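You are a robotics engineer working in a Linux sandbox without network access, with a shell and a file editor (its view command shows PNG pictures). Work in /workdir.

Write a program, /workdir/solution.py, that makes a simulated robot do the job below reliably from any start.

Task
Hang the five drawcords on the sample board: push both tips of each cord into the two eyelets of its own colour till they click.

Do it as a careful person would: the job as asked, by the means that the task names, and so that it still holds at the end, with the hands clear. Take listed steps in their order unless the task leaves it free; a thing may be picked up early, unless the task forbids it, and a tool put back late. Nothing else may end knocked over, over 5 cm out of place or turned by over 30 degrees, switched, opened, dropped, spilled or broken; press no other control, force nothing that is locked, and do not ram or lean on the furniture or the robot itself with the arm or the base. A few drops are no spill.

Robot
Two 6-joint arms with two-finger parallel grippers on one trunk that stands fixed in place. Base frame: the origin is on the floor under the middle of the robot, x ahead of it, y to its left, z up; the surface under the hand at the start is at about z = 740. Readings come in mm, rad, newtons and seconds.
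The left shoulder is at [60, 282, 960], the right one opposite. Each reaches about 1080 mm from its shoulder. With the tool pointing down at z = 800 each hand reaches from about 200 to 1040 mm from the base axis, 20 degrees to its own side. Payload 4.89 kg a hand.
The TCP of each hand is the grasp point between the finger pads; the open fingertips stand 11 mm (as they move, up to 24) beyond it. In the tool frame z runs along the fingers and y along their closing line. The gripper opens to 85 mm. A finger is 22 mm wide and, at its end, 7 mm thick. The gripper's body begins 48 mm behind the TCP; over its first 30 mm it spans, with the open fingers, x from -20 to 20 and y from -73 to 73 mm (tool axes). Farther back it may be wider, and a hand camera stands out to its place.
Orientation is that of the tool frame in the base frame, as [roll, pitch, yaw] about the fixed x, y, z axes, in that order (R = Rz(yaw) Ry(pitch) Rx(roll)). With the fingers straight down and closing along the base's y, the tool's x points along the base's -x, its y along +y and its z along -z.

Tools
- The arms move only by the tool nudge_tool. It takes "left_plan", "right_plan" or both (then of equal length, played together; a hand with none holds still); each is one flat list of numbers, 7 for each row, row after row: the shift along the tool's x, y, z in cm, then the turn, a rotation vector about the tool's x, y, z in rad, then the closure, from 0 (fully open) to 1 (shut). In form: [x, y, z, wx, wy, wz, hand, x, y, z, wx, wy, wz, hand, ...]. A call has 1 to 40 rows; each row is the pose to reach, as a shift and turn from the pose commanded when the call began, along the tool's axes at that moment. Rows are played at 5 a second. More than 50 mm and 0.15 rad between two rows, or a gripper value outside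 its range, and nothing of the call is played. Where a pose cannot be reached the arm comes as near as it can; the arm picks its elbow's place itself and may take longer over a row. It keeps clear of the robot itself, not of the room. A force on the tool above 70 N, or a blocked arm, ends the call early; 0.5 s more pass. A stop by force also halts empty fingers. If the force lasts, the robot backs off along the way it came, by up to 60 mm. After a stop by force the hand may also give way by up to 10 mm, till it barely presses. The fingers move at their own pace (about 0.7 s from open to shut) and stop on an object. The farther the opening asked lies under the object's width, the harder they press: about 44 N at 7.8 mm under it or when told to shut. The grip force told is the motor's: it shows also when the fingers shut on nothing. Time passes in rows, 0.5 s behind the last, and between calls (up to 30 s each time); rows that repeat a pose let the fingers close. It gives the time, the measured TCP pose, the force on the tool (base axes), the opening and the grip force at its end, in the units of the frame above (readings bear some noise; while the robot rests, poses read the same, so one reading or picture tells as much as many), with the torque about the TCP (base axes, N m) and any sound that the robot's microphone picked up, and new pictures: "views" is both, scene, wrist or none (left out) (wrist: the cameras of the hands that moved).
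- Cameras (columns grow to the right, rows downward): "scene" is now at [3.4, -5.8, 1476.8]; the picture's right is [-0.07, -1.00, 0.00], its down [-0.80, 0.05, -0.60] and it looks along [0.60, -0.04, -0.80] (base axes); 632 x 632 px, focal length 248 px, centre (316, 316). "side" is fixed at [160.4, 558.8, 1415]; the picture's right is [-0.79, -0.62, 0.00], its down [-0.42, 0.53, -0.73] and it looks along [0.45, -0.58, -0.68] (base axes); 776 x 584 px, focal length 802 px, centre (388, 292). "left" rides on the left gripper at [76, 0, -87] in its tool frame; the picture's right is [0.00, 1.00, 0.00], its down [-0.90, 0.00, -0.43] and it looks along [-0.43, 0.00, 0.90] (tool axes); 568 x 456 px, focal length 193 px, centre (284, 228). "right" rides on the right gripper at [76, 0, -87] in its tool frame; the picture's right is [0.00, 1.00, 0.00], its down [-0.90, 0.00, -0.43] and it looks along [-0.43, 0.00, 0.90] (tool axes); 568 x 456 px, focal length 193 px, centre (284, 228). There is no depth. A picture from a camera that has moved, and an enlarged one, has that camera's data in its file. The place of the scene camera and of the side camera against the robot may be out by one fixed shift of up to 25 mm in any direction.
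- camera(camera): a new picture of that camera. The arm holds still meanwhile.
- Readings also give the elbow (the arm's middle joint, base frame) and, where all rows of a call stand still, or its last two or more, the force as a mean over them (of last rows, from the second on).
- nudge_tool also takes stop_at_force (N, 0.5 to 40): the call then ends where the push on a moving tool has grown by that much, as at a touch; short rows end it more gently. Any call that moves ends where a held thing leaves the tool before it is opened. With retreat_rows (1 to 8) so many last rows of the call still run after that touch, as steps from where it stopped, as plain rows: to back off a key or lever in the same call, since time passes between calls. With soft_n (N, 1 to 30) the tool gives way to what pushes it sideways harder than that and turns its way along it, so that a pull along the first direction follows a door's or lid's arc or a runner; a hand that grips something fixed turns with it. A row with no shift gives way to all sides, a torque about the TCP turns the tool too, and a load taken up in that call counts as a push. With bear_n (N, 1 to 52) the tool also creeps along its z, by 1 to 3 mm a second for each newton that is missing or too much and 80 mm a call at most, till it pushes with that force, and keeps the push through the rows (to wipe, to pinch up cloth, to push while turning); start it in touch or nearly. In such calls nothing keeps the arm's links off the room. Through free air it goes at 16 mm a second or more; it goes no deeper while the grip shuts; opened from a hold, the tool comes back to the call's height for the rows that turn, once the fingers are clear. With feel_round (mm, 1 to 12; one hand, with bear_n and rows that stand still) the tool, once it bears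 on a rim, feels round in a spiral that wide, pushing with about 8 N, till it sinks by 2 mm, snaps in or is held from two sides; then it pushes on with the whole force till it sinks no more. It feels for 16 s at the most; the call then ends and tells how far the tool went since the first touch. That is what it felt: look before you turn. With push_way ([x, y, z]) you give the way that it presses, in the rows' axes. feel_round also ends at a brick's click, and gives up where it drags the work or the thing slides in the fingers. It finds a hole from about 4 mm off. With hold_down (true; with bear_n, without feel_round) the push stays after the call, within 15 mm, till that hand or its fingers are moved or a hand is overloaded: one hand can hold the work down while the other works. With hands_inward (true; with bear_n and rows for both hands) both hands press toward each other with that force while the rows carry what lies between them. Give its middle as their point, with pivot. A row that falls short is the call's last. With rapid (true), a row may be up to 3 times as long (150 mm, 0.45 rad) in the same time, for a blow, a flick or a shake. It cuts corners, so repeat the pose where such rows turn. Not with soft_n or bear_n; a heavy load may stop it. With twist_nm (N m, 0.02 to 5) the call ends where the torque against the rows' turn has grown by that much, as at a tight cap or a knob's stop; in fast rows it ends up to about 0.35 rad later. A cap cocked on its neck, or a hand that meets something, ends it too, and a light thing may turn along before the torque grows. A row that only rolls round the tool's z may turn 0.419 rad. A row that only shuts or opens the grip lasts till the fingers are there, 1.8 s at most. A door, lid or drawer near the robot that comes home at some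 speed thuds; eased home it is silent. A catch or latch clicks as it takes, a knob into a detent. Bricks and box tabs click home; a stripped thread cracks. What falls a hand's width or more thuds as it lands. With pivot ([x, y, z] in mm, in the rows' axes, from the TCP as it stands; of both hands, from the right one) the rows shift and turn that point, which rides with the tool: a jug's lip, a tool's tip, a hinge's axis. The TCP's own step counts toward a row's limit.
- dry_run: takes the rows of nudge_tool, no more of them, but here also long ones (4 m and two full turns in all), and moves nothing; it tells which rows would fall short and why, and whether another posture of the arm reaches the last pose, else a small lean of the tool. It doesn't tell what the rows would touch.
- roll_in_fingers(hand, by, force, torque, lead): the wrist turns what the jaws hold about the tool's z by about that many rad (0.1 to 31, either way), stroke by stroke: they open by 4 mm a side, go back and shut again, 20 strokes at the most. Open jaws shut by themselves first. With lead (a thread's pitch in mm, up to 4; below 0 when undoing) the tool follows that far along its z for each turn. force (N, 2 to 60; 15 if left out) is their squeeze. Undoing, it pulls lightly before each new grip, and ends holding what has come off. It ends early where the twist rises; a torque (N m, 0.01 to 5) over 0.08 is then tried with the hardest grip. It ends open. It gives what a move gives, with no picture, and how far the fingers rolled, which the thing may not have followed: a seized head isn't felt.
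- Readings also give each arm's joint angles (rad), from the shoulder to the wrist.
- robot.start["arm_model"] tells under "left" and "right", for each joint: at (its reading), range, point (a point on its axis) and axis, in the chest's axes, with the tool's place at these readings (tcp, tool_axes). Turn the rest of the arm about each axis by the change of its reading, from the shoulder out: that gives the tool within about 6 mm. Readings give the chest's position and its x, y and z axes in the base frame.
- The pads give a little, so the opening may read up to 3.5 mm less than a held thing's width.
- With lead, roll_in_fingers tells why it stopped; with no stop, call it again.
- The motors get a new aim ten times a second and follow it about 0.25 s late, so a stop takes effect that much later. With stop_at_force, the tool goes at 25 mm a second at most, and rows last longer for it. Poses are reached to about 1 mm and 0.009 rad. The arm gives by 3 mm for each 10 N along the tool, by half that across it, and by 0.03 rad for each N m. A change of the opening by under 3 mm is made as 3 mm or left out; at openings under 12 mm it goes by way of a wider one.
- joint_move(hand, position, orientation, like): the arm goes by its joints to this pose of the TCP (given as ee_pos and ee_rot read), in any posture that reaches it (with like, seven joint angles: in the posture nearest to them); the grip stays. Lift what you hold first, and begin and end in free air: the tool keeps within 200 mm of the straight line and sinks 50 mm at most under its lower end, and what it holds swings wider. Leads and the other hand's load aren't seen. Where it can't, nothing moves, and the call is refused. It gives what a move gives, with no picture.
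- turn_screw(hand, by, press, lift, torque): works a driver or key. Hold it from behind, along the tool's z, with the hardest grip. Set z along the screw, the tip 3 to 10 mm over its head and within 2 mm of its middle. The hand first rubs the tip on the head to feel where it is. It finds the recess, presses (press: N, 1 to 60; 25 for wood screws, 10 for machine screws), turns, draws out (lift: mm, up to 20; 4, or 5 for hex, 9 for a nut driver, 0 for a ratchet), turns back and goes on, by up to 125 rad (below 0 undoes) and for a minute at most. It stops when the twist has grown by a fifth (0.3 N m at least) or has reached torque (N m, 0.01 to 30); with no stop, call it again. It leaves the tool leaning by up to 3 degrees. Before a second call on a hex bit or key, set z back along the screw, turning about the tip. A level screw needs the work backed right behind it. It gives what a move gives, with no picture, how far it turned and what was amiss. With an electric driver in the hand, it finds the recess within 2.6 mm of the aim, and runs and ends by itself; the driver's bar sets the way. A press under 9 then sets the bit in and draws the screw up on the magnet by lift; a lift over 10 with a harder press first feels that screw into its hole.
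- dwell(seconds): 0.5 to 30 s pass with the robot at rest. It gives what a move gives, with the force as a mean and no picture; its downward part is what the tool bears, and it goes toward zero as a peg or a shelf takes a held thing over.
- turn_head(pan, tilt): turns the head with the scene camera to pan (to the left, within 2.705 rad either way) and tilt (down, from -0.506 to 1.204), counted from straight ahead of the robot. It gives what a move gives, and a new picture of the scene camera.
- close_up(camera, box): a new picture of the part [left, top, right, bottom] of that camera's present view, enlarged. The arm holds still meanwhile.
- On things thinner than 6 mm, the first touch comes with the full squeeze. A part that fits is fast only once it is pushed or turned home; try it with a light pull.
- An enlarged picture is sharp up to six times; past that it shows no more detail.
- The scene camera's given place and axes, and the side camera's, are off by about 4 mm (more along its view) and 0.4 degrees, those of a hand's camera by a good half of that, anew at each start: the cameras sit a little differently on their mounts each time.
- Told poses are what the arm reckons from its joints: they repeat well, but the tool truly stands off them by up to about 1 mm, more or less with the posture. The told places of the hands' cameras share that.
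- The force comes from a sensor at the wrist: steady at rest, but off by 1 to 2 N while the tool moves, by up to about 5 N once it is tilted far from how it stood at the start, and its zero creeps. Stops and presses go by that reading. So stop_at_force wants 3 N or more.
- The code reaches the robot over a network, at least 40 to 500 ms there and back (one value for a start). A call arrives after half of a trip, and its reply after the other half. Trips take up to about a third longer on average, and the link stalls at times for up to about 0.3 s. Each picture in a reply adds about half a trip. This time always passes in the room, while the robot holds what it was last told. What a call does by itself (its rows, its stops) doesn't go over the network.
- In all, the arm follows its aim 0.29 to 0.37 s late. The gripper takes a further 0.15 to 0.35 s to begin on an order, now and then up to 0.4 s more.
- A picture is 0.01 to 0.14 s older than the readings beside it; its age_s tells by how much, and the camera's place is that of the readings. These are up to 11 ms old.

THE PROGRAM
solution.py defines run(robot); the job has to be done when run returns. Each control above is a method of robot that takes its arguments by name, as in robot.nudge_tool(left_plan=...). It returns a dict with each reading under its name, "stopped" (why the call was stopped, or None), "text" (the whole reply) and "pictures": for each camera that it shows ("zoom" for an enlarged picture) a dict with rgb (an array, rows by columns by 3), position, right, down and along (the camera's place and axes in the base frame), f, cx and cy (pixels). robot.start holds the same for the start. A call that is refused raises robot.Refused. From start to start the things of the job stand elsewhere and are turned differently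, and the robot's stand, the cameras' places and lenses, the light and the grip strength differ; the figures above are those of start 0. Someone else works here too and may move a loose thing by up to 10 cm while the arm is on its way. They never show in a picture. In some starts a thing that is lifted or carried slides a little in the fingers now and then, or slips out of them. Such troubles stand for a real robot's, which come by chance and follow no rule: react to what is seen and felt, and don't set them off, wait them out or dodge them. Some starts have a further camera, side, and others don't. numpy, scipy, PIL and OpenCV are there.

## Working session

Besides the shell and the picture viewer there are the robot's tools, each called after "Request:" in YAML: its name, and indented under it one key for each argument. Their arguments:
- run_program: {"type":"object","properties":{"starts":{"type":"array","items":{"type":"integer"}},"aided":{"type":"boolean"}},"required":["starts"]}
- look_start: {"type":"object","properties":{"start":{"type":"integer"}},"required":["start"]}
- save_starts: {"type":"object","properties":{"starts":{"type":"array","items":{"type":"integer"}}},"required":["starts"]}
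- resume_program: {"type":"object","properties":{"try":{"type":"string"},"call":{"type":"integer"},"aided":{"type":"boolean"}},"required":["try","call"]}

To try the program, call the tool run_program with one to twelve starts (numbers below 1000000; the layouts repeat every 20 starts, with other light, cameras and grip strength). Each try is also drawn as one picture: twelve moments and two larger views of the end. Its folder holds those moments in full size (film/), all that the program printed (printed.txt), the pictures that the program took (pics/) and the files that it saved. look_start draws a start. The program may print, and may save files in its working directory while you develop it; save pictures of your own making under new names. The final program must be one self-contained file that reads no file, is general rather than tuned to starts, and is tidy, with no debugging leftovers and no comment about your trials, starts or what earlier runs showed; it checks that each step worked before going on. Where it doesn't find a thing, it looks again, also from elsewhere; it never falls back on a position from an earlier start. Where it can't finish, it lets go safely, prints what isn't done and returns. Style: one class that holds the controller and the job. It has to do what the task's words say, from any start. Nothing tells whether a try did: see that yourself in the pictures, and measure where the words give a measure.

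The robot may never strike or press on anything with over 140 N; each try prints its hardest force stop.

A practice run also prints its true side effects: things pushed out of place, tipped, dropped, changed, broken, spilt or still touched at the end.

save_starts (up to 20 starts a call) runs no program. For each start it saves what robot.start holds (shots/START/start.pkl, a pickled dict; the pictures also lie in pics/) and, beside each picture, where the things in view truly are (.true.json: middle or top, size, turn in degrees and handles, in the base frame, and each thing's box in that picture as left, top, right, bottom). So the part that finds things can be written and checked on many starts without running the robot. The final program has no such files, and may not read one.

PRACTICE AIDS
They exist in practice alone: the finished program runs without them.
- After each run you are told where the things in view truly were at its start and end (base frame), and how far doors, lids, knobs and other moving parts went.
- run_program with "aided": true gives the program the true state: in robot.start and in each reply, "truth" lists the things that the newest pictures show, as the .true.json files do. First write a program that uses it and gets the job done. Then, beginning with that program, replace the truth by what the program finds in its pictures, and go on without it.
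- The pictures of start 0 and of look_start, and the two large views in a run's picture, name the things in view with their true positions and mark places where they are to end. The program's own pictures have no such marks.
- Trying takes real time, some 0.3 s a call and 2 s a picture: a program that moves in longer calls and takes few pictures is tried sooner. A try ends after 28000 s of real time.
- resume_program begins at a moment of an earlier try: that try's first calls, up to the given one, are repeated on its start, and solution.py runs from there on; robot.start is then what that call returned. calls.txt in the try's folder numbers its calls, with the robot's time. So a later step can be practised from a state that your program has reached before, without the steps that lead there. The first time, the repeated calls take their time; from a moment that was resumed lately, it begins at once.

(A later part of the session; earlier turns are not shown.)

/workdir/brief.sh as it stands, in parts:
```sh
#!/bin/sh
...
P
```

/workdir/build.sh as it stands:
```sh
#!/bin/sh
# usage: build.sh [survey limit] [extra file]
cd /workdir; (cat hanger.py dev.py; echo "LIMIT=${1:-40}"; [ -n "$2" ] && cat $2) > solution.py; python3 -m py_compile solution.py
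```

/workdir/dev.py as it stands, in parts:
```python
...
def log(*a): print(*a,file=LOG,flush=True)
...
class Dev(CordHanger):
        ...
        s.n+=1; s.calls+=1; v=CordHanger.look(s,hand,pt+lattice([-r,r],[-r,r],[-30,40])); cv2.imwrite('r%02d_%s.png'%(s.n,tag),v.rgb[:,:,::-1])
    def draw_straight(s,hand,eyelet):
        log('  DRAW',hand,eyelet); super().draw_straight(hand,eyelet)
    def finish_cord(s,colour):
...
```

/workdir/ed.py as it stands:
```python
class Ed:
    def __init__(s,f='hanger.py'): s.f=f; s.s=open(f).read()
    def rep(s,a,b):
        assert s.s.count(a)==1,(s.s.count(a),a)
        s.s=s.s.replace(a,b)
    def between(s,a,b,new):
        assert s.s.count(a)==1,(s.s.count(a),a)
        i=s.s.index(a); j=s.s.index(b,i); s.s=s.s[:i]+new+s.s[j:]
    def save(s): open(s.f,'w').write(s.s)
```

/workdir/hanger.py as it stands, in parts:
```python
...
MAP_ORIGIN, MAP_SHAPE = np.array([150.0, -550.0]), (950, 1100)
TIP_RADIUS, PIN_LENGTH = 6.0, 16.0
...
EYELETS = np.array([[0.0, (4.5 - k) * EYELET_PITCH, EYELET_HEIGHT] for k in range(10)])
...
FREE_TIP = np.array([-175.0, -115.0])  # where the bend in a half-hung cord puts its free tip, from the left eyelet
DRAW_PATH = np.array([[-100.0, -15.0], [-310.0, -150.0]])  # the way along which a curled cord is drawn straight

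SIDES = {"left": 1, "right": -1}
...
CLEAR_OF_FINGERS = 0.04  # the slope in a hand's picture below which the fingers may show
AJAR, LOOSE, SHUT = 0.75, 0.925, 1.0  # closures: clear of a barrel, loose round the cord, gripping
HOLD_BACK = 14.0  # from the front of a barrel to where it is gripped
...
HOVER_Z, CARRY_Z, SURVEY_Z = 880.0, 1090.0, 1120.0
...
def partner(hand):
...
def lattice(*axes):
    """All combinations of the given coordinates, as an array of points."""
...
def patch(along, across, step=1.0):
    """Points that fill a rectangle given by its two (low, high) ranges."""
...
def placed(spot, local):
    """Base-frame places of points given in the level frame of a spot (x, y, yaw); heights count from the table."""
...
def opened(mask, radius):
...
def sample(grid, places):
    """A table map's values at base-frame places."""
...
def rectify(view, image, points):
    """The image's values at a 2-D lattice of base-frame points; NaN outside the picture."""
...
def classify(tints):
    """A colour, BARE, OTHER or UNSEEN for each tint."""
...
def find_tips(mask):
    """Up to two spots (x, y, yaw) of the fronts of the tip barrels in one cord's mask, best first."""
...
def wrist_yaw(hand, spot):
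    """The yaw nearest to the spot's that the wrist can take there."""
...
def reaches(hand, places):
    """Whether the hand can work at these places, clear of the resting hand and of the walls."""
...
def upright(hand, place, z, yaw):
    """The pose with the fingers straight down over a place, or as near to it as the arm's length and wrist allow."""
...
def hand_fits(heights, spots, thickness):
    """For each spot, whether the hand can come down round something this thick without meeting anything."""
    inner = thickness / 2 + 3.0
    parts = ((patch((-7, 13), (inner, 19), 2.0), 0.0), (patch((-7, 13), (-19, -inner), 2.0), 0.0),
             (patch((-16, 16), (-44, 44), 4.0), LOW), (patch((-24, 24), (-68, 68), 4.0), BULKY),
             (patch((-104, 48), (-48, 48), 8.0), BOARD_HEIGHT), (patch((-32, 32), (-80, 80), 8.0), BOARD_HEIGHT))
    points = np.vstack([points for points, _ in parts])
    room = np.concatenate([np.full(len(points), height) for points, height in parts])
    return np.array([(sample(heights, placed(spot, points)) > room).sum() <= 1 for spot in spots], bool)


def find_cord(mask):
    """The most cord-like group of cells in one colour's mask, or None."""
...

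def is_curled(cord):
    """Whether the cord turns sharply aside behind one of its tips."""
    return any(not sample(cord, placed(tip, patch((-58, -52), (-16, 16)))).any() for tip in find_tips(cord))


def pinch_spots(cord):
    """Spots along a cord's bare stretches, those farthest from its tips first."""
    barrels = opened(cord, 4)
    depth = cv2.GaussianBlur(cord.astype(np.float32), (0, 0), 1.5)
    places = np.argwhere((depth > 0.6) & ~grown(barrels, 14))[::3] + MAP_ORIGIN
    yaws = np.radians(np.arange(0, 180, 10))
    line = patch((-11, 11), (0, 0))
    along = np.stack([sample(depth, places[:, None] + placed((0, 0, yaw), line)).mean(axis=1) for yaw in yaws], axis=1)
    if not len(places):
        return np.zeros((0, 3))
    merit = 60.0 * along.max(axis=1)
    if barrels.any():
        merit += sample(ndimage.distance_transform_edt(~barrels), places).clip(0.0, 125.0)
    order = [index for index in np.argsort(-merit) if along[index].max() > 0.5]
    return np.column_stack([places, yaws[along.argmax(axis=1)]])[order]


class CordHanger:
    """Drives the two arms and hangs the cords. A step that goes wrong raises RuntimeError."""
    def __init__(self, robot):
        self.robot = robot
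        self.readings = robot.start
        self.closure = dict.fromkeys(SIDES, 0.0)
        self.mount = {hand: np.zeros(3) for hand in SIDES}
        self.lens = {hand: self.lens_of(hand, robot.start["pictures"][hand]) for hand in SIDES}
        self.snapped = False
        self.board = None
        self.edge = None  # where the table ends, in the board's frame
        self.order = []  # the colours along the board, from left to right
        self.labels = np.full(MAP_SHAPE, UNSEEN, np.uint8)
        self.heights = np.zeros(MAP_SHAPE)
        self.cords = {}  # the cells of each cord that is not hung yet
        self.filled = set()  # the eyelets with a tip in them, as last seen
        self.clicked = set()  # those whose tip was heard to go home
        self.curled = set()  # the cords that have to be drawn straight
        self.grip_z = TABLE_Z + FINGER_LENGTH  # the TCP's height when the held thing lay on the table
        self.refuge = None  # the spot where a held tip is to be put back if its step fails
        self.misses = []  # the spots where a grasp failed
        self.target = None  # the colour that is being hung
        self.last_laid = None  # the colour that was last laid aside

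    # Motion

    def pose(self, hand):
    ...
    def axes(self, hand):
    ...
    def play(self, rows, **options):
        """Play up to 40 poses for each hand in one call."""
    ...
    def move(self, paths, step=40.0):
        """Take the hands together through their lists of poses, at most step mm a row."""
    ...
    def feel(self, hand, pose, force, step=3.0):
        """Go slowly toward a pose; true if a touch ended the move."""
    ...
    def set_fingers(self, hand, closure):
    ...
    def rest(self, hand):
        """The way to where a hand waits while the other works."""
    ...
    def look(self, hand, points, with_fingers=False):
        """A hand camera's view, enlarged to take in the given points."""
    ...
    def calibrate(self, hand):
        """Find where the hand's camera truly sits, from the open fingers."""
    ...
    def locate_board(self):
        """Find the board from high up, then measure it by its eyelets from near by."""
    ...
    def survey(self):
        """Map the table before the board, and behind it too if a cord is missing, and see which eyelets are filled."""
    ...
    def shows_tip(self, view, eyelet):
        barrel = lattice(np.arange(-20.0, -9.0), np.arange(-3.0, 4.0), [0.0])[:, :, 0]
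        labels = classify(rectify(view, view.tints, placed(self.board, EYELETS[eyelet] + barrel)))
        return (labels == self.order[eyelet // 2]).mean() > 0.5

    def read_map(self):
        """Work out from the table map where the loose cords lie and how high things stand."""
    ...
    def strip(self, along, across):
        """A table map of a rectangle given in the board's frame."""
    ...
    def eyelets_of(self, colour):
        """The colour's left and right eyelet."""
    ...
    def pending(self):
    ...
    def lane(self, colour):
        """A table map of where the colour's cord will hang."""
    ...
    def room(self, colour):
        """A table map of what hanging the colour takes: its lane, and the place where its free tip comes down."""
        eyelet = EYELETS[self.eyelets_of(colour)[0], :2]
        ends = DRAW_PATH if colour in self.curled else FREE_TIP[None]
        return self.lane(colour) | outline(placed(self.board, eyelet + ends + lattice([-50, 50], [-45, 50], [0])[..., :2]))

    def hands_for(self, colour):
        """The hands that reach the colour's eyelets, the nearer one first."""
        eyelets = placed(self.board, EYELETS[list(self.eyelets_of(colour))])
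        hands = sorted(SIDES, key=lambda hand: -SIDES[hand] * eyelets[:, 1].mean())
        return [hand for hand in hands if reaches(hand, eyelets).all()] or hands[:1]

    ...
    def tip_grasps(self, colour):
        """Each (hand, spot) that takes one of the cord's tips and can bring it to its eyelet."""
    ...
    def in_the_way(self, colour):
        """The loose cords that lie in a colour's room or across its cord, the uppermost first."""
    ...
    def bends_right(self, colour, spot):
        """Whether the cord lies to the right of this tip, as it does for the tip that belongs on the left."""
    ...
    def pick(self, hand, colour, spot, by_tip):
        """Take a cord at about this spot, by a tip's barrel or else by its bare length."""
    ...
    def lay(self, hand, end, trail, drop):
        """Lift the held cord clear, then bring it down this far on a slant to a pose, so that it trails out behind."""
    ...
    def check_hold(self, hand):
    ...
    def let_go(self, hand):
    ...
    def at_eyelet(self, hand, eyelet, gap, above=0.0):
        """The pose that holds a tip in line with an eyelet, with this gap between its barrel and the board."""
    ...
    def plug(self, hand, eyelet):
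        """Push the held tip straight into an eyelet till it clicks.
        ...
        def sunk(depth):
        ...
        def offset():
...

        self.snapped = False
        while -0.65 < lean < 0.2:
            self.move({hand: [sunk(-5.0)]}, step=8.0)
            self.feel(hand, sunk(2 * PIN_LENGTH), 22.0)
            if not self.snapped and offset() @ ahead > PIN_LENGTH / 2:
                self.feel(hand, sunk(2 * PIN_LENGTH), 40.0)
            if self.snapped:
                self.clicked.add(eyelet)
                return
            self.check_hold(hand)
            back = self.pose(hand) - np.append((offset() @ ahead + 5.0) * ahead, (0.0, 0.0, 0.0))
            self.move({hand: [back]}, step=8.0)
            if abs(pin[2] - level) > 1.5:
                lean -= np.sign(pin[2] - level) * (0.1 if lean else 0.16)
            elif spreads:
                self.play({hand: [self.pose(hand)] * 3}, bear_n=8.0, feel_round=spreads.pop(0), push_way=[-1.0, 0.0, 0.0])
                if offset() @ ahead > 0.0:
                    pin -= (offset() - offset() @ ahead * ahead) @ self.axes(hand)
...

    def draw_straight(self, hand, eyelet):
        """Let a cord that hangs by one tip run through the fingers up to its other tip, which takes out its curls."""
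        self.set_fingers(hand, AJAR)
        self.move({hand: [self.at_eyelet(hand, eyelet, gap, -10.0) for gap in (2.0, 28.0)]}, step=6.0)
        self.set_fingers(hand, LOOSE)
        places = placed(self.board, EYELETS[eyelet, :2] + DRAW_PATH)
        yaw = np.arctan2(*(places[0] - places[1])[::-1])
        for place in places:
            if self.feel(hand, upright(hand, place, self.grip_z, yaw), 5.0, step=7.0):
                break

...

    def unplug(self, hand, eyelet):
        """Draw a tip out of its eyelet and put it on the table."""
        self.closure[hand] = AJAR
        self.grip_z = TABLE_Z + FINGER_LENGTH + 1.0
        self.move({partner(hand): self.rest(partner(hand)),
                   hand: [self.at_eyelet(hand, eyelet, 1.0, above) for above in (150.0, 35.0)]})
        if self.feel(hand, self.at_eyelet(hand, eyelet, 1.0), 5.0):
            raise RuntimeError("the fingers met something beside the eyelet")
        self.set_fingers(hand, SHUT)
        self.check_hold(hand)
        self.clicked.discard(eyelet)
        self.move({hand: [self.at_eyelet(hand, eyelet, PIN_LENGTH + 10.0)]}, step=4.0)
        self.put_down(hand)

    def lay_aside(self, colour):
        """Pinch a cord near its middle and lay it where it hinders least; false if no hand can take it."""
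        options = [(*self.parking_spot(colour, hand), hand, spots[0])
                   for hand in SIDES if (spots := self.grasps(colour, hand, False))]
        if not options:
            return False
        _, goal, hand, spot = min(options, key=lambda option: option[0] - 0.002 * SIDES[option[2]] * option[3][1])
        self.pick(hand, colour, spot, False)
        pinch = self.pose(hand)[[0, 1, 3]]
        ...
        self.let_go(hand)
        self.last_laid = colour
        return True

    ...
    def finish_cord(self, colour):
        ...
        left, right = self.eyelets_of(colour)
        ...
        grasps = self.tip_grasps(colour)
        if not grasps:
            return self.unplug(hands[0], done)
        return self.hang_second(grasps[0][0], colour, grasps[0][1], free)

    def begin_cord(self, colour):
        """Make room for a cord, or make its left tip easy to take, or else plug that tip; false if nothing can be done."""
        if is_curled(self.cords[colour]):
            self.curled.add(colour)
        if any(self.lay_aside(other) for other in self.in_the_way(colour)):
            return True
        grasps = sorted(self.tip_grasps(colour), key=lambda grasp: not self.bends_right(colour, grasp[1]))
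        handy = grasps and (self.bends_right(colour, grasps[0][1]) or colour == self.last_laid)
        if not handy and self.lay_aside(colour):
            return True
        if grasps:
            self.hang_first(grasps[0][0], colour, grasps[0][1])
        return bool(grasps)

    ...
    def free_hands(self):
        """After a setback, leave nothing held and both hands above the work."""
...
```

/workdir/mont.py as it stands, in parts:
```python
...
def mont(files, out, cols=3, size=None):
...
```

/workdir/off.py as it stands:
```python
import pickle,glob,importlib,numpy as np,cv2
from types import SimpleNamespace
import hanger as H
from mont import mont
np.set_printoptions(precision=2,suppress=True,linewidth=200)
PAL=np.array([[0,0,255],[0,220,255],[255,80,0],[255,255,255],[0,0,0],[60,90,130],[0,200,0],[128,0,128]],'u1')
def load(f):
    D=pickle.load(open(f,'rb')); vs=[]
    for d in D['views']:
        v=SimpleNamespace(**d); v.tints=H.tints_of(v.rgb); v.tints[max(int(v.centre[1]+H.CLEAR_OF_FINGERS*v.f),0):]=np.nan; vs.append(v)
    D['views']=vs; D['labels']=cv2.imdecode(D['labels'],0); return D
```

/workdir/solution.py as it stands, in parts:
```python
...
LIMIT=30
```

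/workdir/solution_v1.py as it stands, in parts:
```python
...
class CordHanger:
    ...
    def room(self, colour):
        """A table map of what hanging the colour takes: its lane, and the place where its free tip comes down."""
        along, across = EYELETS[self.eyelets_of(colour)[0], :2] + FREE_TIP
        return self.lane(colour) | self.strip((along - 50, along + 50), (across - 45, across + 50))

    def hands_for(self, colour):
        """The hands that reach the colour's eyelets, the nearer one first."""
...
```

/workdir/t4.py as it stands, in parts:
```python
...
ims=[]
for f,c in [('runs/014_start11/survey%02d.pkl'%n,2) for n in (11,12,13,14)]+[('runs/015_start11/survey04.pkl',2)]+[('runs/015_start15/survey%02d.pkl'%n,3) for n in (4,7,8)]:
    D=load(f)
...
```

```bash
cd /workdir && cat >> off.py <<'P'
def hanger(D,edge=-490):
    s=H.CordHanger.__new__(H.CordHanger)
    s.board,s.order,s.filled,s.clicked,s.labels,s.edge,s.misses=D['board'],D['order'],set(D['filled']),set(D['clicked']),D['labels'].copy(),edge,[]
    s.curled=set(); s.target=D['target']; s.last_laid=None
    s.read_map(); return s
def crop(s,c,r=120,k=3):
    im=PAL[s.labels].copy(); im[s.heights>H.LOW]=(im[s.heights>H.LOW]*0.5+(0,100,0)).astype('u1')
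    i=(np.array(c[:2])-H.MAP_ORIGIN).astype(int)
    return cv2.resize(im[max(i[0]-r,0):i[0]+r,i[1]-r:i[1]+r][::-1,::-1],None,fx=k,fy=k,interpolation=cv2.INTER_NEAREST)
P
python3 - <<'P'
from off import *
D=load('runs/017_start31/survey05.pkl'); s=hanger(D)
for t in H.find_tips(s.cords[0]):
    sp=np.append(H.placed(t,(-16.,0)),t[2]); print(t,sp,H.reaches('left',sp),H.wrist_yaw('left',sp),H.hand_fits(s.heights,[sp],12))
    for nm,pt,h in (('a',H.patch((-7,13),(9,19),2.),0),('b',H.patch((-7,13),(-19,-9),2.),0),('c',H.patch((-16,16),(-44,44),4.),12)):
        v=H.sample(s.heights,H.placed(sp,pt))>h; print(nm,pt[v].tolist())
cv2.imwrite('view/b.png',crop(s,sp,80,4))
P
```

```text
[586.36  13.32  -1.86] [590.94  28.65  -1.86] True -1.8611562990781099 [False]
a []
b [[-5.0, -9.0], [-1.0, -9.0]]
c []
```

View /workdir/view/b.png

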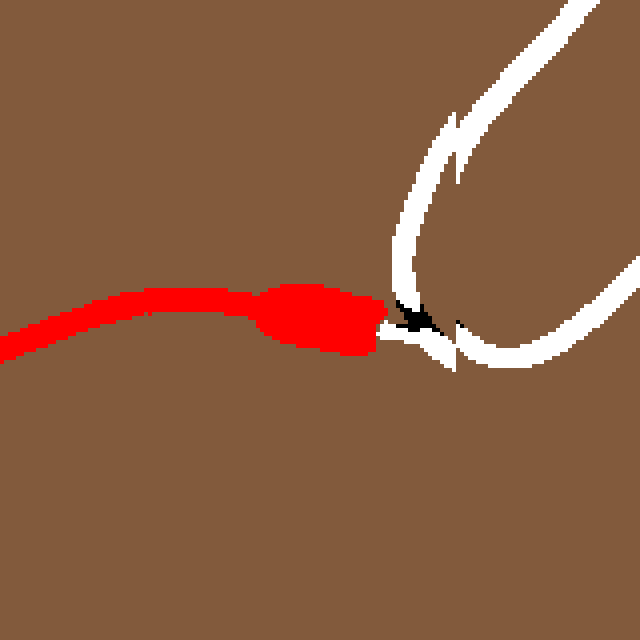

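```bash
cd /workdir && grep -n "return sorted" hanger.py; python3 - <<'P'
from ed import Ed
e=Ed()
e.rep('''DRAW_PATH = np.array([[-100.0, -15.0], [-310.0, -150.0]])  # the way along which a curled cord is drawn straight
''','')
e.rep('''AJAR, LOOSE, SHUT = 0.75, 0.925, 1.0  # closures: clear of a barrel, loose round the cord, gripping''',
'''WIDE, AJAR, LOOSE, SHUT = 0.48, 0.75, 0.925, 1.0  # closures: 44 mm, clear of a barrel, clear of the cord, gripping''')
e.rep('''> room).sum() <= 1 for''','''> room).sum() <= 3 for''')
e.between('def is_curled(cord):','def pinch_spots','''def is_folded(cord, spot):
    """Whether the cord turns sharply aside behind the barrel that lies at this spot."""
    fan = lattice(np.arange(-18.0, -43.0, -3.0), np.linspace(-1, 1, 21))
    fan[..., 1] *= 0.5 * fan[..., 0]
    return sample(cord, placed(spot, fan)).any(axis=1).mean() < 0.6


''')
e.rep('''        self.curled = set()  # the cords that have to be drawn straight
''','')
e.rep('''        self.last_laid = None  # the colour that was last laid aside
''','''        self.last_laid = None  # the colour that was last laid aside
        self.balks = 0  # how often in a row a tip has failed to click
''')
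e.rep('''        return (labels == self.order[eyelet // 2]).mean() > 0.5''','''        return (labels == self.order[eyelet // 2]).mean() > (0.6 if eyelet in self.clicked else 0.8)''')
e.between('''        eyelet = EYELETS[self.eyelets_of(colour)[0], :2]
        ends =''','''    def hands_for''','''        along, across = EYELETS[self.eyelets_of(colour)[0], :2] + FREE_TIP
        return self.lane(colour) | self.strip((along - 50, along + 50), (across - 45, across + 50))

''')
e.between('''    def draw_straight(self''','''    def unplug(self''','''    def unfold(self, hand, eyelet):
        """Sweep a cord that is folded back behind its plugged tip into line with it, between the fingers."""
        self.set_fingers(hand, WIDE)
        self.move({hand: [self.at_eyelet(hand, eyelet, 1.0, -12.0), self.at_eyelet(hand, eyelet, 55.0, -35.0)]}, step=4.0)
        self.set_fingers(hand, LOOSE)

    def hang_first(self, hand, colour, spot):
        """Plug one tip, with the rest of the cord laid out before the board."""
        folded = is_folded(self.cords[colour], spot)
        side = 1 if folded or self.bends_right(colour, spot) else -1
        eyelet = self.eyelets_of(colour)[0 if side > 0 else 1]
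        self.last_laid = None
        self.pick(hand, colour, spot, True)
        self.lay(hand, self.at_eyelet(hand, eyelet, PIN_LENGTH + 12.0), self.board[2] + np.pi + 0.2 * side, 200.0)
        self.plug(hand, eyelet)
        if folded:
            self.unfold(hand, eyelet)
        self.let_go(hand)

    def hang_second(self, hand, colour, spot, eyelet):
        """Bring the free tip of a half-hung cord round to the other eyelet and plug it."""
        folded = is_folded(self.cords[colour], spot)
        self.pick(hand, colour, spot, True)
        self.refuge = spot
        start, end = self.pose(hand), self.at_eyelet(hand, eyelet, PIN_LENGTH + 20.0, above=25.0)
        lifted = start + 0.1 * (end - start) + (0.0, 0.0, 50.0, 0.0, 0.0, 0.0)
        self.move({hand: [lifted, end, self.at_eyelet(hand, eyelet, PIN_LENGTH + 12.0)]}, step=25.0)
        self.check_hold(hand)
        self.plug(hand, eyelet)
        if folded:
            self.unfold(hand, eyelet)
        self.let_go(hand)

''')
e.rep('''        self.last_laid = colour
        return True''','''        self.last_laid, self.balks = colour, 0
        return True''')
e.rep('''        if not grasps:
            return self.unplug(hands[0], done)''','''        if not grasps or self.balks > 1:
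            return self.unplug(hands[0], done)''')
e.between('''        if is_curled(self.cords[colour]):''','''        if not handy and self.lay_aside''','''        if any(self.lay_aside(other) for other in self.in_the_way(colour)):
            return True
        grasps = self.tip_grasps(colour)
        best = ([grasp for grasp in grasps if is_folded(self.cords[colour], grasp[1])]
                or [grasp for grasp in grasps if self.bends_right(colour, grasp[1])])
        grasps = best or grasps
        handy = not self.balks and (best or grasps and colour == self.last_laid)
''')
e.rep('''        self.snapped = False
        while -0.65''','''        self.snapped = False
        self.balks += 1
        while -0.65''')
e.rep('''                self.clicked.add(eyelet)
                return''','''                self.clicked.add(eyelet)
                self.balks = 0
                return''')
e.save()
e=Ed('dev.py')
e.rep('''    def draw_straight(s,hand,eyelet):
        log('  DRAW',hand,eyelet); super().draw_straight(hand,eyelet)''','''    def unfold(s,hand,eyelet):
        log('  UNFOLD',hand,eyelet); super().unfold(hand,eyelet); log('  held' if eyelet in s.clicked else '  POPPED')''')
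e.save()
P
cat > t5.py <<'P'
from off import *
import collections
n=0
for f in sorted(glob.glob('runs/016*/survey*.pkl'))+sorted(glob.glob('runs/017*/survey*.pkl'))[::2]:
    D=pickle.load(open(f,'rb')); D['labels']=cv2.imdecode(D['labels'],0); s=hanger(D)
    out=[]
    for c,m in s.cords.items():
        for t in H.find_tips(m):
            sp=np.append(H.placed(t,(-16.,0)),t[2]); n+=1
            if H.is_folded(m,sp): out.append((c,sp[:2].round().tolist()))
    if out: print(f[5:-4],out)
print(n)
P
python3 t5.py | cut -c1-150
```

```text
614:        return sorted(others | self.lies_under(colour), key=lambda other: len(self.lies_under(other)))
016_start12/survey02 [(4, [707.0, -204.0])]
016_start12/survey03 [(4, [706.0, -204.0])]
016_start12/survey05 [(4, [706.0, -204.0])]
016_start7/survey04 [(3, [307.0, -38.0])]
017_start11/survey01 [(2, [833.0, -33.0])]
017_start11/survey03 [(2, [833.0, -33.0])]
017_start11/survey05 [(2, [833.0, -33.0])]
017_start11/survey07 [(2, [833.0, -32.0])]
017_start11/survey09 [(2, [833.0, -33.0])]
017_start11/survey11 [(2, [365.0, -92.0])]
017_start11/survey13 [(2, [380.0, -79.0])]
017_start15/survey13 [(3, [285.0, -182.0]), (3, [337.0, -108.0])]
017_start15/survey15 [(3, [500.0, -81.0])]
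017_start15/survey17 [(3, [500.0, -81.0])]
017_start15/survey19 [(3, [500.0, -81.0])]
017_start15/survey21 [(3, [500.0, -81.0])]
017_start15/survey23 [(3, [515.0, -92.0])]
017_start15/survey25 [(3, [515.0, -92.0])]
017_start15/survey27 [(3, [470.0, -169.0])]
017_start31/survey01 [(2, [835.0, -32.0])]
017_start31/survey03 [(2, [835.0, -32.0])]
017_start31/survey05 [(2, [835.0, -32.0])]
017_start31/survey07 [(1, [459.0, 145.0]), (2, [835.0, -31.0])]
017_start31/survey09 [(2, [835.0, -32.0])]
017_start31/survey11 [(2, [835.0, -32.0])]
017_start31/survey13 [(2, [835.0, -32.0])]
017_start31/survey15 [(2, [678.0, 16.0])]
017_start31/survey17 [(2, [692.0, 20.0])]
017_start35/survey11 [(3, [336.0, 80.0])]
017_start35/survey13 [(3, [507.0, -107.0])]
017_start35/survey15 [(3, [325.0, -90.0])]
1257
```

```bash
cd /workdir && python3 - <<'P'
from ed import Ed
e=Ed()
e.between('''            self.feel(hand, sunk(2 * PIN_LENGTH), 22.0)''','''        raise RuntimeError("the tip did not click''','''            self.feel(hand, sunk(3 * PIN_LENGTH), 22.0)
            if not self.snapped and offset() @ ahead > PIN_LENGTH / 2:
                self.feel(hand, sunk(3 * PIN_LENGTH), 40.0)
            if self.snapped:
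                self.clicked.add(eyelet)
                self.balks = 0
                return
            self.check_hold(hand)
            depth = offset() @ ahead
            self.move({hand: [self.pose(hand) - np.append((depth + 5.0) * ahead, (0.0, 0.0, 0.0))]}, step=8.0)
            if abs(pin[2] - level) > 1.5:
                lean -= np.sign(pin[2] - level) * (0.1 if lean else 0.16)
            elif spreads:
                self.play({hand: [self.pose(hand)] * 3}, bear_n=8.0, feel_round=spreads.pop(0), push_way=[-1.0, 0.0, 0.0])
                if offset() @ ahead > depth + 1.0:
                    pin -= (offset() - offset() @ ahead * ahead) @ self.axes(hand)
            else:
                break
''')
e.save()
P
./build.sh 32
```

```text
(no output)
```

Request:
run_program:
  starts: [11,15,31,35]
  aided: true

```text
start 11: the program ran to its end; ended at 1618 s after 733 calls; force stops 0; side effects: none; picture: runs/018_start11/film.png
truly, at the start (base frame, mm): red drawcord middle [622.0, 106.0, 743.0]; red cord tip middle [712.0, 94.0, 746.0], turned -121.0 degrees; red cord tip middle [691.0, 58.0, 746.0], turned -121.0 degrees; yellow drawcord middle [563.0, 161.0, 743.0]; yellow cord tip middle [650.0, 180.0, 746.0], turned -91.0 degrees; yellow cord tip middle [649.0, 138.0, 746.0], turned -91.0 degrees; blue drawcord middle [884.0, -64.0, 755.0]; blue cord tip middle [854.0, -70.0, 752.0], turned -69.0 degrees; white drawcord middle [630.0, -37.0, 743.0]; white cord tip middle [713.0, -69.0, 746.0], turned -125.0 degrees; white cord tip middle [689.0, -104.0, 746.0], turned -125.0 degrees; black drawcord middle [510.0, -155.0, 743.0]; black cord tip middle [599.0, -148.0, 746.0], turned -98.0 degrees; black cord tip middle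 [593.0, -189.0, 746.0], turned -98.0 degrees; large lock spring middle [550.0, 290.0, 763.0], turned -90.0 degrees; spring rack middle [550.0, 347.0, 750.0], turned -90.0 degrees
truly, at the end (base frame, mm): red drawcord middle [651.0, 139.0, 780.0]; red cord tip middle [734.0, 172.0, 792.0], turned -90.0 degrees; red cord tip middle [734.0, 132.0, 792.0], turned -90.0 degrees; yellow drawcord middle [648.0, 73.0, 778.0]; yellow cord tip middle [733.0, 92.0, 792.0], turned -90.0 degrees; yellow cord tip middle [733.0, 52.0, 792.0], turned -90.0 degrees; blue drawcord middle [511.0, -21.0, 746.0]; blue cord tip middle [563.0, -113.0, 751.0], turned 120.0 degrees; blue cord tip middle [545.0, 16.0, 761.0], turned 113.0 degrees; white drawcord middle [330.0, 169.0, 743.0]; white cord tip middle [408.0, 239.0, 746.0], turned -67.0 degrees; white cord tip middle [417.0, 110.0, 746.0], turned -104.0 degrees; black drawcord middle [349.0, -214.0, 743.0]; black cord tip middle [446.0, -176.0, 746.0], turned -92.0 degrees; black cord tip middle [407.0, -303.0, 746.0], turned -128.0 degrees; large lock spring middle [550.0, 290.0, 763.0], turned -90.0 degrees
Setback: the tip did not click into its eyelet
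Setback: the tip did not click into its eyelet
Setback: the tip did not click into its eyelet
Setback: the tip did not click into its eyelet
Setback: the tip did not click into its eyelet
Setback: the tip did not click into its eyelet
Setback: the tip did not click into its eyelet
Setback: the tip did not click into its eyelet
Setback: the tip did not click into its eyelet
Setback: the tip did not click into its eyelet
limit
surveys 33 clock 1617.6

start 15: the program ran to its end; ended at 770 s after 447 calls; force stops 0; side effects: none; picture: runs/018_start15/film.png
truly, at the start (base frame, mm): red drawcord middle [489.0, 52.0, 743.0]; red cord tip middle [571.0, 87.0, 746.0], turned -81.0 degrees; red cord tip middle [577.0, 45.0, 746.0], turned -81.0 degrees; yellow drawcord middle [497.0, 161.0, 743.0]; yellow cord tip middle [568.0, 214.0, 746.0], turned -67.0 degrees; yellow cord tip middle [585.0, 176.0, 746.0], turned -67.0 degrees; blue drawcord middle [501.0, -94.0, 743.0]; blue cord tip middle [588.0, -73.0, 746.0], turned -90.0 degrees; blue cord tip middle [588.0, -115.0, 746.0], turned -90.0 degrees; white drawcord middle [929.0, -96.0, 761.0]; white cord tip middle [962.0, -68.0, 746.0], turned 34.0 degrees; white cord tip middle [969.0, -43.0, 747.0], turned 33.0 degrees; black drawcord middle [540.0, -207.0, 743.0]; black cord tip middle [628.0, -218.0, 746.0], turned -111.0 degrees; black cord tip middle [613.0, -257.0, 746.0], turned -111.0 degrees; large lock spring middle [500.0, 290.0, 763.0], turned -90.0 degrees
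truly, at the end (base frame, mm): red drawcord middle [599.0, 153.0, 780.0]; red cord tip middle [684.0, 173.0, 792.0], turned -90.0 degrees; red cord tip middle [684.0, 132.0, 792.0], turned -90.0 degrees; yellow drawcord middle [599.0, 73.0, 778.0]; yellow cord tip middle [684.0, 93.0, 792.0], turned -90.0 degrees; yellow cord tip middle [684.0, 52.0, 792.0], turned -90.0 degrees; blue drawcord middle [601.0, -4.0, 773.0]; blue cord tip middle [684.0, 13.0, 792.0], turned -90.0 degrees; blue cord tip middle [684.0, -27.0, 792.0], turned -91.0 degrees; white drawcord middle [613.0, -59.0, 776.0]; white cord tip middle [684.0, -108.0, 792.0], turned -91.0 degrees; white cord tip middle [684.0, -68.0, 792.0], turned -87.0 degrees; black drawcord middle [599.0, -166.0, 778.0]; black cord tip middle [684.0, -147.0, 792.0], turned -90.0 degrees; black cord tip middle [684.0, -187.0, 792.0], turned -90.0 degrees; large lock spring middle [500.0, 290.0, 763.0], turned -90.0 degrees
Setback: the white cord can't be taken where it was seen
Setback: the white cord can't be taken where it was seen
Setback: the white cord can't be taken where it was seen
All five cords are hung.
surveys 24 clock 769.2

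start 31: the program ran to its end; ended at 1591 s after 662 calls; force stops 0; side effects: none; picture: runs/018_start31/film.png
truly, at the start (base frame, mm): red drawcord middle [622.0, 106.0, 743.0]; red cord tip middle [712.0, 94.0, 746.0], turned -121.0 degrees; red cord tip middle [691.0, 58.0, 746.0], turned -121.0 degrees; yellow drawcord middle [563.0, 161.0, 743.0]; yellow cord tip middle [650.0, 180.0, 746.0], turned -91.0 degrees; yellow cord tip middle [649.0, 138.0, 746.0], turned -91.0 degrees; blue drawcord middle [884.0, -64.0, 755.0]; blue cord tip middle [838.0, -25.0, 746.0], turned -42.0 degrees; blue cord tip middle [854.0, -70.0, 752.0], turned -69.0 degrees; white drawcord middle [630.0, -37.0, 743.0]; white cord tip middle [713.0, -69.0, 746.0], turned -125.0 degrees; white cord tip middle [689.0, -104.0, 746.0], turned -125.0 degrees; black drawcord middle [510.0, -155.0, 743.0]; black cord tip middle [599.0, -148.0, 746.0], turned -98.0 degrees; black cord tip middle [593.0, -189.0, 746.0], turned -98.0 degrees; spring rack middle [550.0, 347.0, 750.0], turned -90.0 degrees
truly, at the end (base frame, mm): red drawcord middle [651.0, 139.0, 779.0]; red cord tip middle [734.0, 172.0, 792.0], turned -90.0 degrees; red cord tip middle [734.0, 132.0, 792.0], turned -90.0 degrees; yellow drawcord middle [649.0, 74.0, 778.0]; yellow cord tip middle [734.0, 92.0, 792.0], turned -90.0 degrees; yellow cord tip middle [734.0, 53.0, 792.0], turned -91.0 degrees; blue drawcord middle [489.0, -88.0, 747.0]; blue cord tip middle [540.0, -187.0, 751.0], turned 138.0 degrees; blue cord tip middle [526.0, -35.0, 760.0], turned 133.0 degrees; white drawcord middle [486.0, -284.0, 743.0]; white cord tip middle [554.0, -200.0, 746.0], turned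 -58.0 degrees; white cord tip middle [577.0, -344.0, 746.0], turned -105.0 degrees; black drawcord middle [382.0, 7.0, 743.0]; black cord tip middle [382.0, 111.0, 746.0], turned -21.0 degrees; black cord tip middle [486.0, 30.0, 746.0], turned -58.0 degrees; spring rack middle [550.0, 347.0, 750.0], turned -90.0 degrees
Setback: the tip did not click into its eyelet
Setback: the tip did not click into its eyelet
Setback: the tip did not click into its eyelet
Setback: the tip did not click into its eyelet
Setback: the tip did not click into its eyelet
limit
surveys 33 clock 1590.5

start 35: the program ran to its end; ended at 1143 s after 612 calls; force stops 0; side effects: none; picture: runs/018_start35/film.png
truly, at the start (base frame, mm): red drawcord middle [489.0, 52.0, 743.0]; red cord tip middle [571.0, 86.0, 746.0], turned -81.0 degrees; red cord tip middle [577.0, 45.0, 746.0], turned -81.0 degrees; yellow drawcord middle [497.0, 161.0, 743.0]; yellow cord tip middle [568.0, 214.0, 746.0], turned -67.0 degrees; yellow cord tip middle [585.0, 175.0, 746.0], turned -67.0 degrees; blue drawcord middle [501.0, -95.0, 743.0]; blue cord tip middle [588.0, -73.0, 746.0], turned -90.0 degrees; blue cord tip middle [588.0, -115.0, 746.0], turned -90.0 degrees; white drawcord middle [929.0, -96.0, 761.0]; white cord tip middle [962.0, -68.0, 746.0], turned 34.0 degrees; white cord tip middle [969.0, -43.0, 747.0], turned 33.0 degrees; black drawcord middle [540.0, -207.0, 743.0]; black cord tip middle [628.0, -218.0, 746.0], turned -111.0 degrees; black cord tip middle [613.0, -258.0, 746.0], turned -111.0 degrees; large lock spring middle [500.0, 290.0, 763.0], turned -90.0 degrees
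truly, at the end (base frame, mm): red drawcord middle [599.0, 152.0, 779.0]; red cord tip middle [684.0, 172.0, 792.0], turned -90.0 degrees; red cord tip middle [684.0, 132.0, 792.0], turned -89.0 degrees; yellow drawcord middle [599.0, 73.0, 779.0]; yellow cord tip middle [684.0, 92.0, 792.0], turned -90.0 degrees; yellow cord tip middle [683.0, 52.0, 792.0], turned -90.0 degrees; blue drawcord middle [598.0, -6.0, 779.0]; blue cord tip middle [684.0, 12.0, 792.0], turned -90.0 degrees; blue cord tip middle [683.0, -28.0, 792.0], turned -90.0 degrees; white drawcord middle [476.0, -16.0, 756.0]; white cord tip middle [520.0, -114.0, 747.0], turned -43.0 degrees; white cord tip middle [550.0, 51.0, 757.0], turned 139.0 degrees; black drawcord middle [279.0, -123.0, 743.0]; black cord tip middle [353.0, -47.0, 746.0], turned -63.0 degrees; black cord tip middle [366.0, -185.0, 746.0], turned -106.0 degrees; large lock spring middle [500.0, 328.0, 763.0], turned -90.0 degrees
Setback: the tip did not click into its eyelet
Setback: the tip did not click into its eyelet
Setback: the white cord can't be taken where it was seen
Setback: the white cord can't be taken where it was seen
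Setback: the white cord can't be taken where it was seen
Setback: the white cord can't be taken where it was seen
Setback: the white cord can't be taken where it was seen
Setback: the white cord can't be taken where it was seen
Setback: the tip did not click into its eyelet
limit
surveys 33 clock 1142.5
```

```bash
cd /workdir; for d in 11 31; do echo == $d; ./brief.sh runs/018_start$d 9 32 | cut -c1-200; done
```

```text
== 11
9 c180 | PICK right blue [832 -32 0.86] tip | PLUG right 4 True t 3.7 | UNFOLD right 4 | held
10 c201 | FREE blue 4 [-75 15.] 50 | UNPLUG right 4
11 c215 | PICK right blue [552 17 0.15] tip | PLUG right 4 True t 24.8
12 c240 | FREE blue 4 [-171 7.] 124 | PICK right blue [578 5 2.17] tip | PLUG right 5 False t 59.6 | SETBACK the tip did not click into its eyelet
13 c272 | FREE blue 4 [-168 3.] 125 | PICK right blue [581 1 2.19] tip | PLUG right 5 False t 60.0 | SETBACK the tip did not click into its eyelet
14 c304 | FREE blue 4 [-166 -1.] 125 | UNPLUG right 4
15 c318 | PICK right blue [457 -66 -0.35] pinch
16 c337 | PICK right blue [ 470 -242 -2.09] tip | PLUG right 4 False t 47.0 | SETBACK the tip did not click into its eyelet
17 c367 | PICK right blue [474 -89 0.] pinch
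18 c384 | PICK right blue [ 533 -232 -1.39] tip | PLUG right 4 False t 47.6 | SETBACK the tip did not click into its eyelet
19 c414 | PICK right blue [466 -82 -0.] pinch
20 c431 | PICK right blue [ 539 -228 -1.34] tip | PLUG right 4 False t 47.4 | SETBACK the tip did not click into its eyelet
21 c461 | PICK right blue [465 -81 0.] pinch
22 c478 | PICK right blue [ 513 -241 -1.59] tip | PLUG right 4 False t 47.6 | SETBACK the tip did not click into its eyelet
23 c508 | PICK right blue [470 -82 0.] pinch
24 c525 | PICK right blue [ 532 -244 0.15] tip | PLUG right 4 False t 60.1 | SETBACK the tip did not click into its eyelet
25 c558 | PICK right blue [460 -9 -1.22] pinch
26 c575 | PICK right blue [ 450 -309 -1.05] pinch
27 c592 | PICK right black [ 274 -166 1.57] pinch
28 c609 | PICK right blue [ 401 -129 -2.53] tip | PLUG right 4 False t 47.4 | SETBACK the tip did not click into its eyelet
29 c639 | PICK right blue [515 -99 0.52] pinch
30 c656 | PICK right blue [ 523 -224 0.35] tip | PLUG right 4 False t 59.6 | SETBACK the tip did not click into its eyelet
31 c689 | PICK right blue [460 -8 -1.22] pinch
32 c706 | PICK right blue [369 -24 -0 ] tip | PLUG right 4 False t 59.7 | SETBACK the tip did not click into its eyelet
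== 31
9 c180 | PICK right blue [835 -31 0.83] tip | PLUG right 4 True t 4.5 | UNFOLD right 4 | held
10 c201 | FREE blue 4 [-82 16.] 60 | FREE blue 4 [-76 -18.] -82 | UNPLUG right 4
11 c215 | PICK right blue [555 12 0.22] tip | PLUG right 4 True t 32.2
12 c244 | FREE blue 4 [-210 -9.] 147 | PICK right blue [543 -5 2.56] tip | PLUG right 5 False t 65.2 | SETBACK the tip did not click into its eyelet
13 c276 | FREE blue 4 [-204 -7.] 143 | PICK right blue [548 -4 2 ] tip | PLUG right 5 False t 65.8 | SETBACK the tip did not click into its eyelet
14 c308 | FREE blue 4 [-200 -8.] 140 | UNPLUG right 4
15 c322 | PICK right blue [457 -66 -0.35] pinch
16 c339 | PICK right blue [ 527 -211 -1.43] tip | PLUG right 4 False t 53.0 | SETBACK the tip did not click into its eyelet
17 c369 | PICK right blue [481 -79 -0.] pinch
18 c386 | PICK right white [ 324 -211 1.05] pinch
19 c403 | PICK left black [307 60 1.57] pinch
20 c421 | PICK right blue [ 498 -181 -1.38] tip | PLUG right 4 False t 51.6 | SETBACK the tip did not click into its eyelet
21 c451 | PICK right blue [468 -75 -0.35] pinch
22 c468 | PICK right white [ 443 -285 1.57] pinch
23 c485 | PICK right white [ 441 -286 1.57] pinch
24 c502 | PICK right white [ 440 -286 1.57] pinch
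25 c519 | PICK right white [ 441 -285 1.57] pinch
26 c536 | PICK right white [ 440 -290 -1.4] pinch
27 c553 | PICK right white [ 440 -285 1.57] pinch
28 c570 | PICK right white [ 441 -290 -1.4] pinch
29 c587 | PICK right white [ 440 -285 1.57] pinch
30 c604 | PICK right white [ 440 -287 1.57] pinch
31 c621 | PICK right blue [ 434 -244 -1.12] tip | PLUG right 4 False t 32.6 | SETBACK the tip did not click into its eyelet
32 c651 | PICK right blue [462 -72 -0.35] pinch
```

```bash
cd /workdir && cat > cordpics.py <<'P'
import sys
from off import *
d,col=sys.argv[1],int(sys.argv[2]); ims=[]
for n in map(int,sys.argv[3].split(',')) if ',' in sys.argv[3] else range(int(sys.argv[3]),int(sys.argv[4])+1):
    D=load(d+'/survey%02d.pkl'%n)
    m=H.find_cord(D['labels']==col)
    if m is None: continue
    c=np.argwhere(m).mean(0)+H.MAP_ORIGIN
    pts=H.lattice(c[0]+np.arange(140,-140,-0.9),c[1]+np.arange(140,-140,-0.9),[746.])[:,:,0]
    L=[]
    for v in D['views']:
        im=H.rectify(v,v.rgb.astype('f4'),pts); lab=H.classify(H.rectify(v,v.tints,pts)); im[lab==H.UNSEEN]=np.nan
        L.append(((lab==col).sum()+0.01*np.isfinite(im[...,0]).sum(),im))
    L.sort(key=lambda t:-t[0]); im=L[0][1]
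    for _,o in L[1:]: im=np.where(np.isfinite(im),im,o*0.8)
    im=np.nan_to_num(im).astype('u1')[:,:,::-1].copy(); cv2.putText(im,str(n),(5,20),0,0.7,(0,255,255),2); ims.append(im)
mont(ims,'view/b.png',5)
P
python3 cordpics.py runs/018_start11 2 11 25
```

```text
(no output)
```

View /workdir/view/b.png

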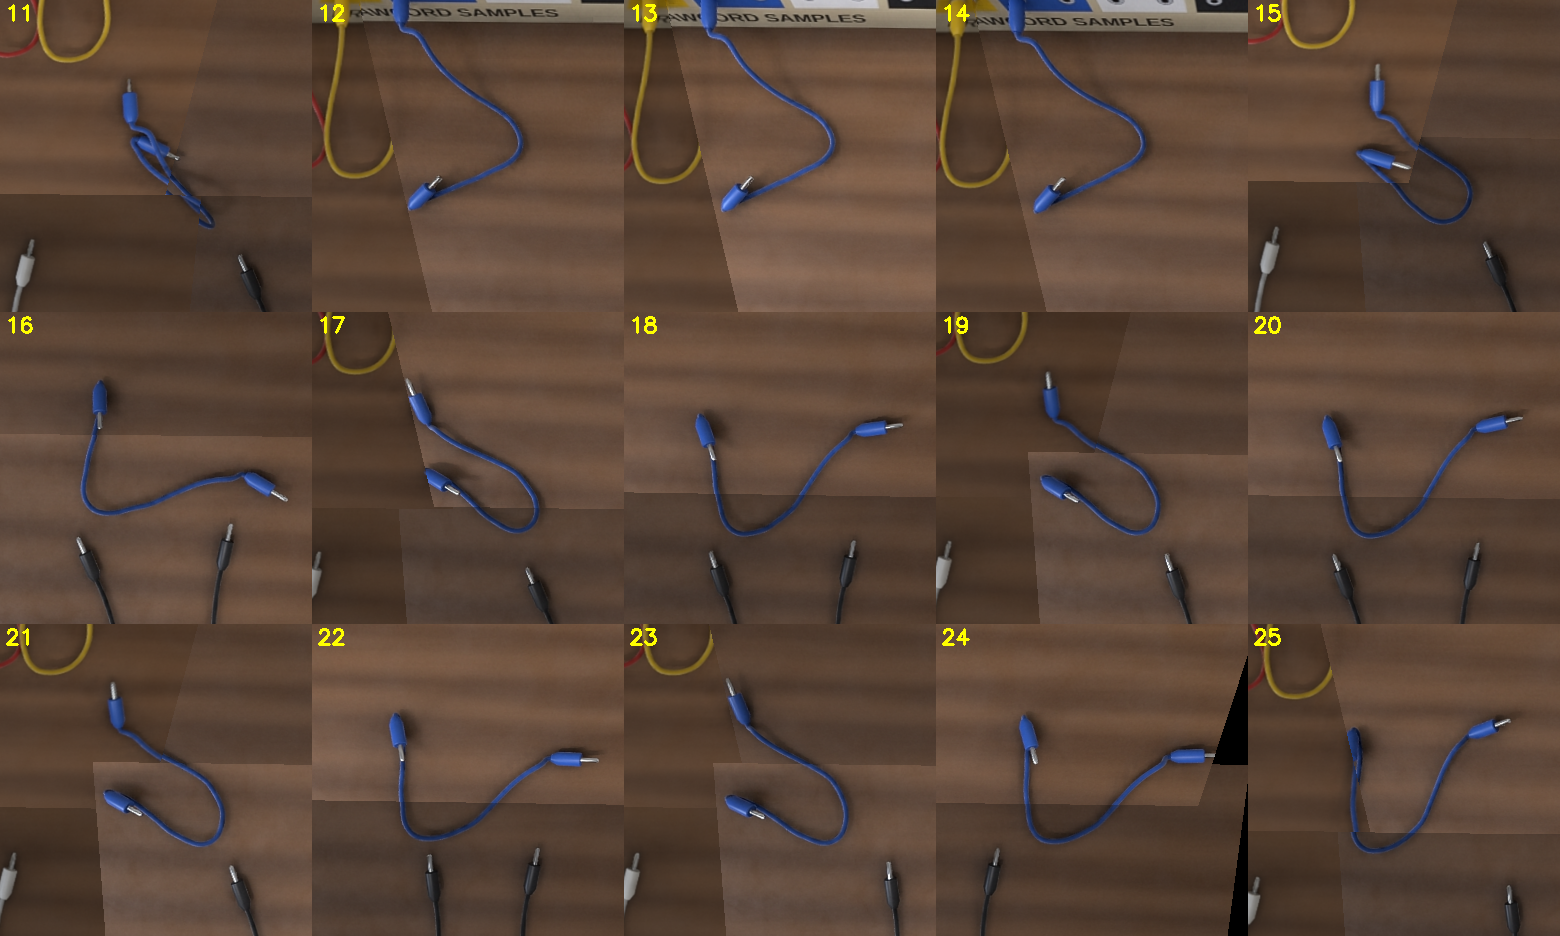

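```bash
cd /workdir && cat > resume.py <<'P'
def resumed(robot):
    global LOG
    LOG=open('log.txt','w')
    st=dict(robot.start); pics={}
    for h in SIDES:
        r=robot.camera(camera=h); pics[h]=r['pictures'][h]
    st=dict(r); st['pictures']=pics
    class R:
        start=st
        def __getattr__(s,k): return getattr(robot,k)
    s=Dev(R()); s.limit=LIMIT
    s.move({hand: s.rest(hand) for hand in SIDES})
    for hand in SIDES: s.calibrate(hand)
    s.locate_board(); s.survey(); s.clicked=set(s.filled); s.read_map()
    return s
P
cat resume.py > exp.py; cat >> exp.py <<'P'
def run(robot):
    s=resumed(robot); out=[]
    def shots(c):
        m=s.cords.get(c)
        if m is None: return
        n,g=cv2.connectedComponents(opened(m,4).astype('u1')); tips=find_tips(m)
        for k in range(1,n):
            p=np.argwhere(g==k).mean(0)+MAP_ORIGIN
            near=[t for t in tips if np.linalg.norm(t[:2]-p)<25]
            yaw=near[0][2] if near else 0.0
            hand='right' if p[1]<60 else 'left'
            if not reaches(hand,p): continue
            sp=np.append(p,wrist_yaw(hand,np.append(p,yaw))); vs=[]
            for off in (0,-160,160):
                q=placed(sp,(0.0,off))
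                if q[1]*SIDES[hand]<-200 or q[1]*SIDES[hand]>380: continue
                s.move({partner(hand):s.rest(partner(hand)),hand:[upright(hand,q,HOVER_Z+(20 if off else 60),sp[2]),upright(hand,q,HOVER_Z,sp[2])]})
                v=s.look(hand,placed(sp,lattice([-55,55],[-55,55],[0.0,40.0]))); vs.append({k:x for k,x in vars(v).items() if k!='tints'})
            out.append(dict(colour=c,spot=sp,views=vs,known=bool(near)))
            pickle.dump(out,open('tips.pkl','wb'))
    c=s.pending()[0]
    shots(c)
    for other in s.pending()[1:]: shots(other)
    if not s.filled&set(s.eyelets_of(c)):
      for k in range(3):
        try: s.target=c; s.lay_aside(c)
        except RuntimeError as e: s.free_hands()
        s.survey(); shots(c)
P
./build.sh 40 exp.py; ./brief.sh runs/018_start35 9 32 | cut -c1-200; ./brief.sh runs/018_start15 9 32 | cut -c1-200; python3 cordpics.py runs/018_start35 3 11 30
```

```text
9 c180 | PICK right black [ 489 -185 1.05] pinch
10 c200 | PICK right white [ 912 -125 0.] pinch
11 c217 | PICK right white [281 21 0.64] tip | PLUG right 6 True t 5.6 | UNFOLD right 6 | held
12 c239 | FREE white 6 [-124 36.] -35 | FREE white 6 [-151 63.] 122 | UNPLUG right 6
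13 c253 | PICK left white [411 1 -1.05] pinch
14 c270 | PICK right white [337 105 -1.94] tip | PLUG right 6 False t 58.8 | SETBACK the tip did not click into its eyelet
15 c303 | PICK right white [ 565 -160 0.7] pinch
16 c321 | PICK right white [336 103 -2.06] tip | PLUG right 6 False t 59.2 | SETBACK the tip did not click into its eyelet
17 c354 | PICK right white [ 553 -166 0.87] pinch
18 c372 | PICK right white [334 110 0.88] tip | SETBACK the white cord can't be taken where it was seen
19 c382 | PICK right white [334 111 0.86] tip | SETBACK the white cord can't be taken where it was seen
20 c392 | PICK left white [233 55 -1.4] pinch
21 c409 | PICK right white [340 100 0.65] tip | SETBACK the white cord can't be taken where it was seen
22 c419 | PICK right white [339 100 0.67] tip | SETBACK the white cord can't be taken where it was seen
23 c429 | PICK left white [234 56 -1.4] pinch
24 c446 | PICK right white [334 124 0.38] tip | SETBACK the white cord can't be taken where it was seen
25 c456 | PICK right white [335 124 0 ] tip | SETBACK the white cord can't be taken where it was seen
26 c466 | PICK left white [229 135 1.57] pinch
27 c483 | PICK right white [292 -32 -0.42] tip | PLUG right 7 True t 26.4
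28 c512 | FREE white 7 [-166 165.] 112 | PICK right white [531 41 1.95] tip | PLUG right 6 False t 51.2 | SETBACK the tip did not click into its eyelet
29 c544 | FREE white 7 [-158 162.] 108 | UNPLUG right 7
30 c558 | PICK right white [414 -7 -1.4] pinch
31 c575 | PICK right white [294 -37 -0.33] tip | PLUG right 7 True t 26.1
32 c604 | FREE white 7 [-143 166.] 104 | UNPLUG right 7
9 c180 | PICK right black [ 488 -181 0.87] pinch
10 c200 | PICK right white [ 911 -123 0.] pinch
11 c217 | PICK right white [282 25 0.78] tip | PLUG right 6 True t 3.9 | UNFOLD right 6 | held
12 c241 | UNPLUG right 6
13 c255 | PICK left white [460 48 0.17] pinch
14 c272 | PICK right white [334 122 1.56] tip | SETBACK the white cord can't be taken where it was seen
15 c282 | PICK left white [221 49 -0.35] pinch
16 c301 | PICK right white [332 118 -1.88] tip | SETBACK the white cord can't be taken where it was seen
17 c311 | PICK left white [221 84 -1.22] pinch
18 c328 | PICK right white [335 112 1.17] tip | SETBACK the white cord can't be taken where it was seen
19 c338 | PICK left white [230 68 -1.4] pinch
20 c355 | PICK right white [276 0 -0.07] tip | PLUG right 7 True t 26.2
21 c381 | FREE white 7 [-213 117.] 178 | PICK right white [491 9 3.11] tip | PLUG right 6 True t 29.2 | UNFOLD right 6 | held
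22 c412 | PICK right black [329 -51 0.53] tip | PLUG right 8 True t 4.0
23 c430 | FREE black 8 [-181 -136.] -100 | PICK right black [ 510 -266 -1.75] tip | PLUG right 9 True t 4.0
24 c447
```

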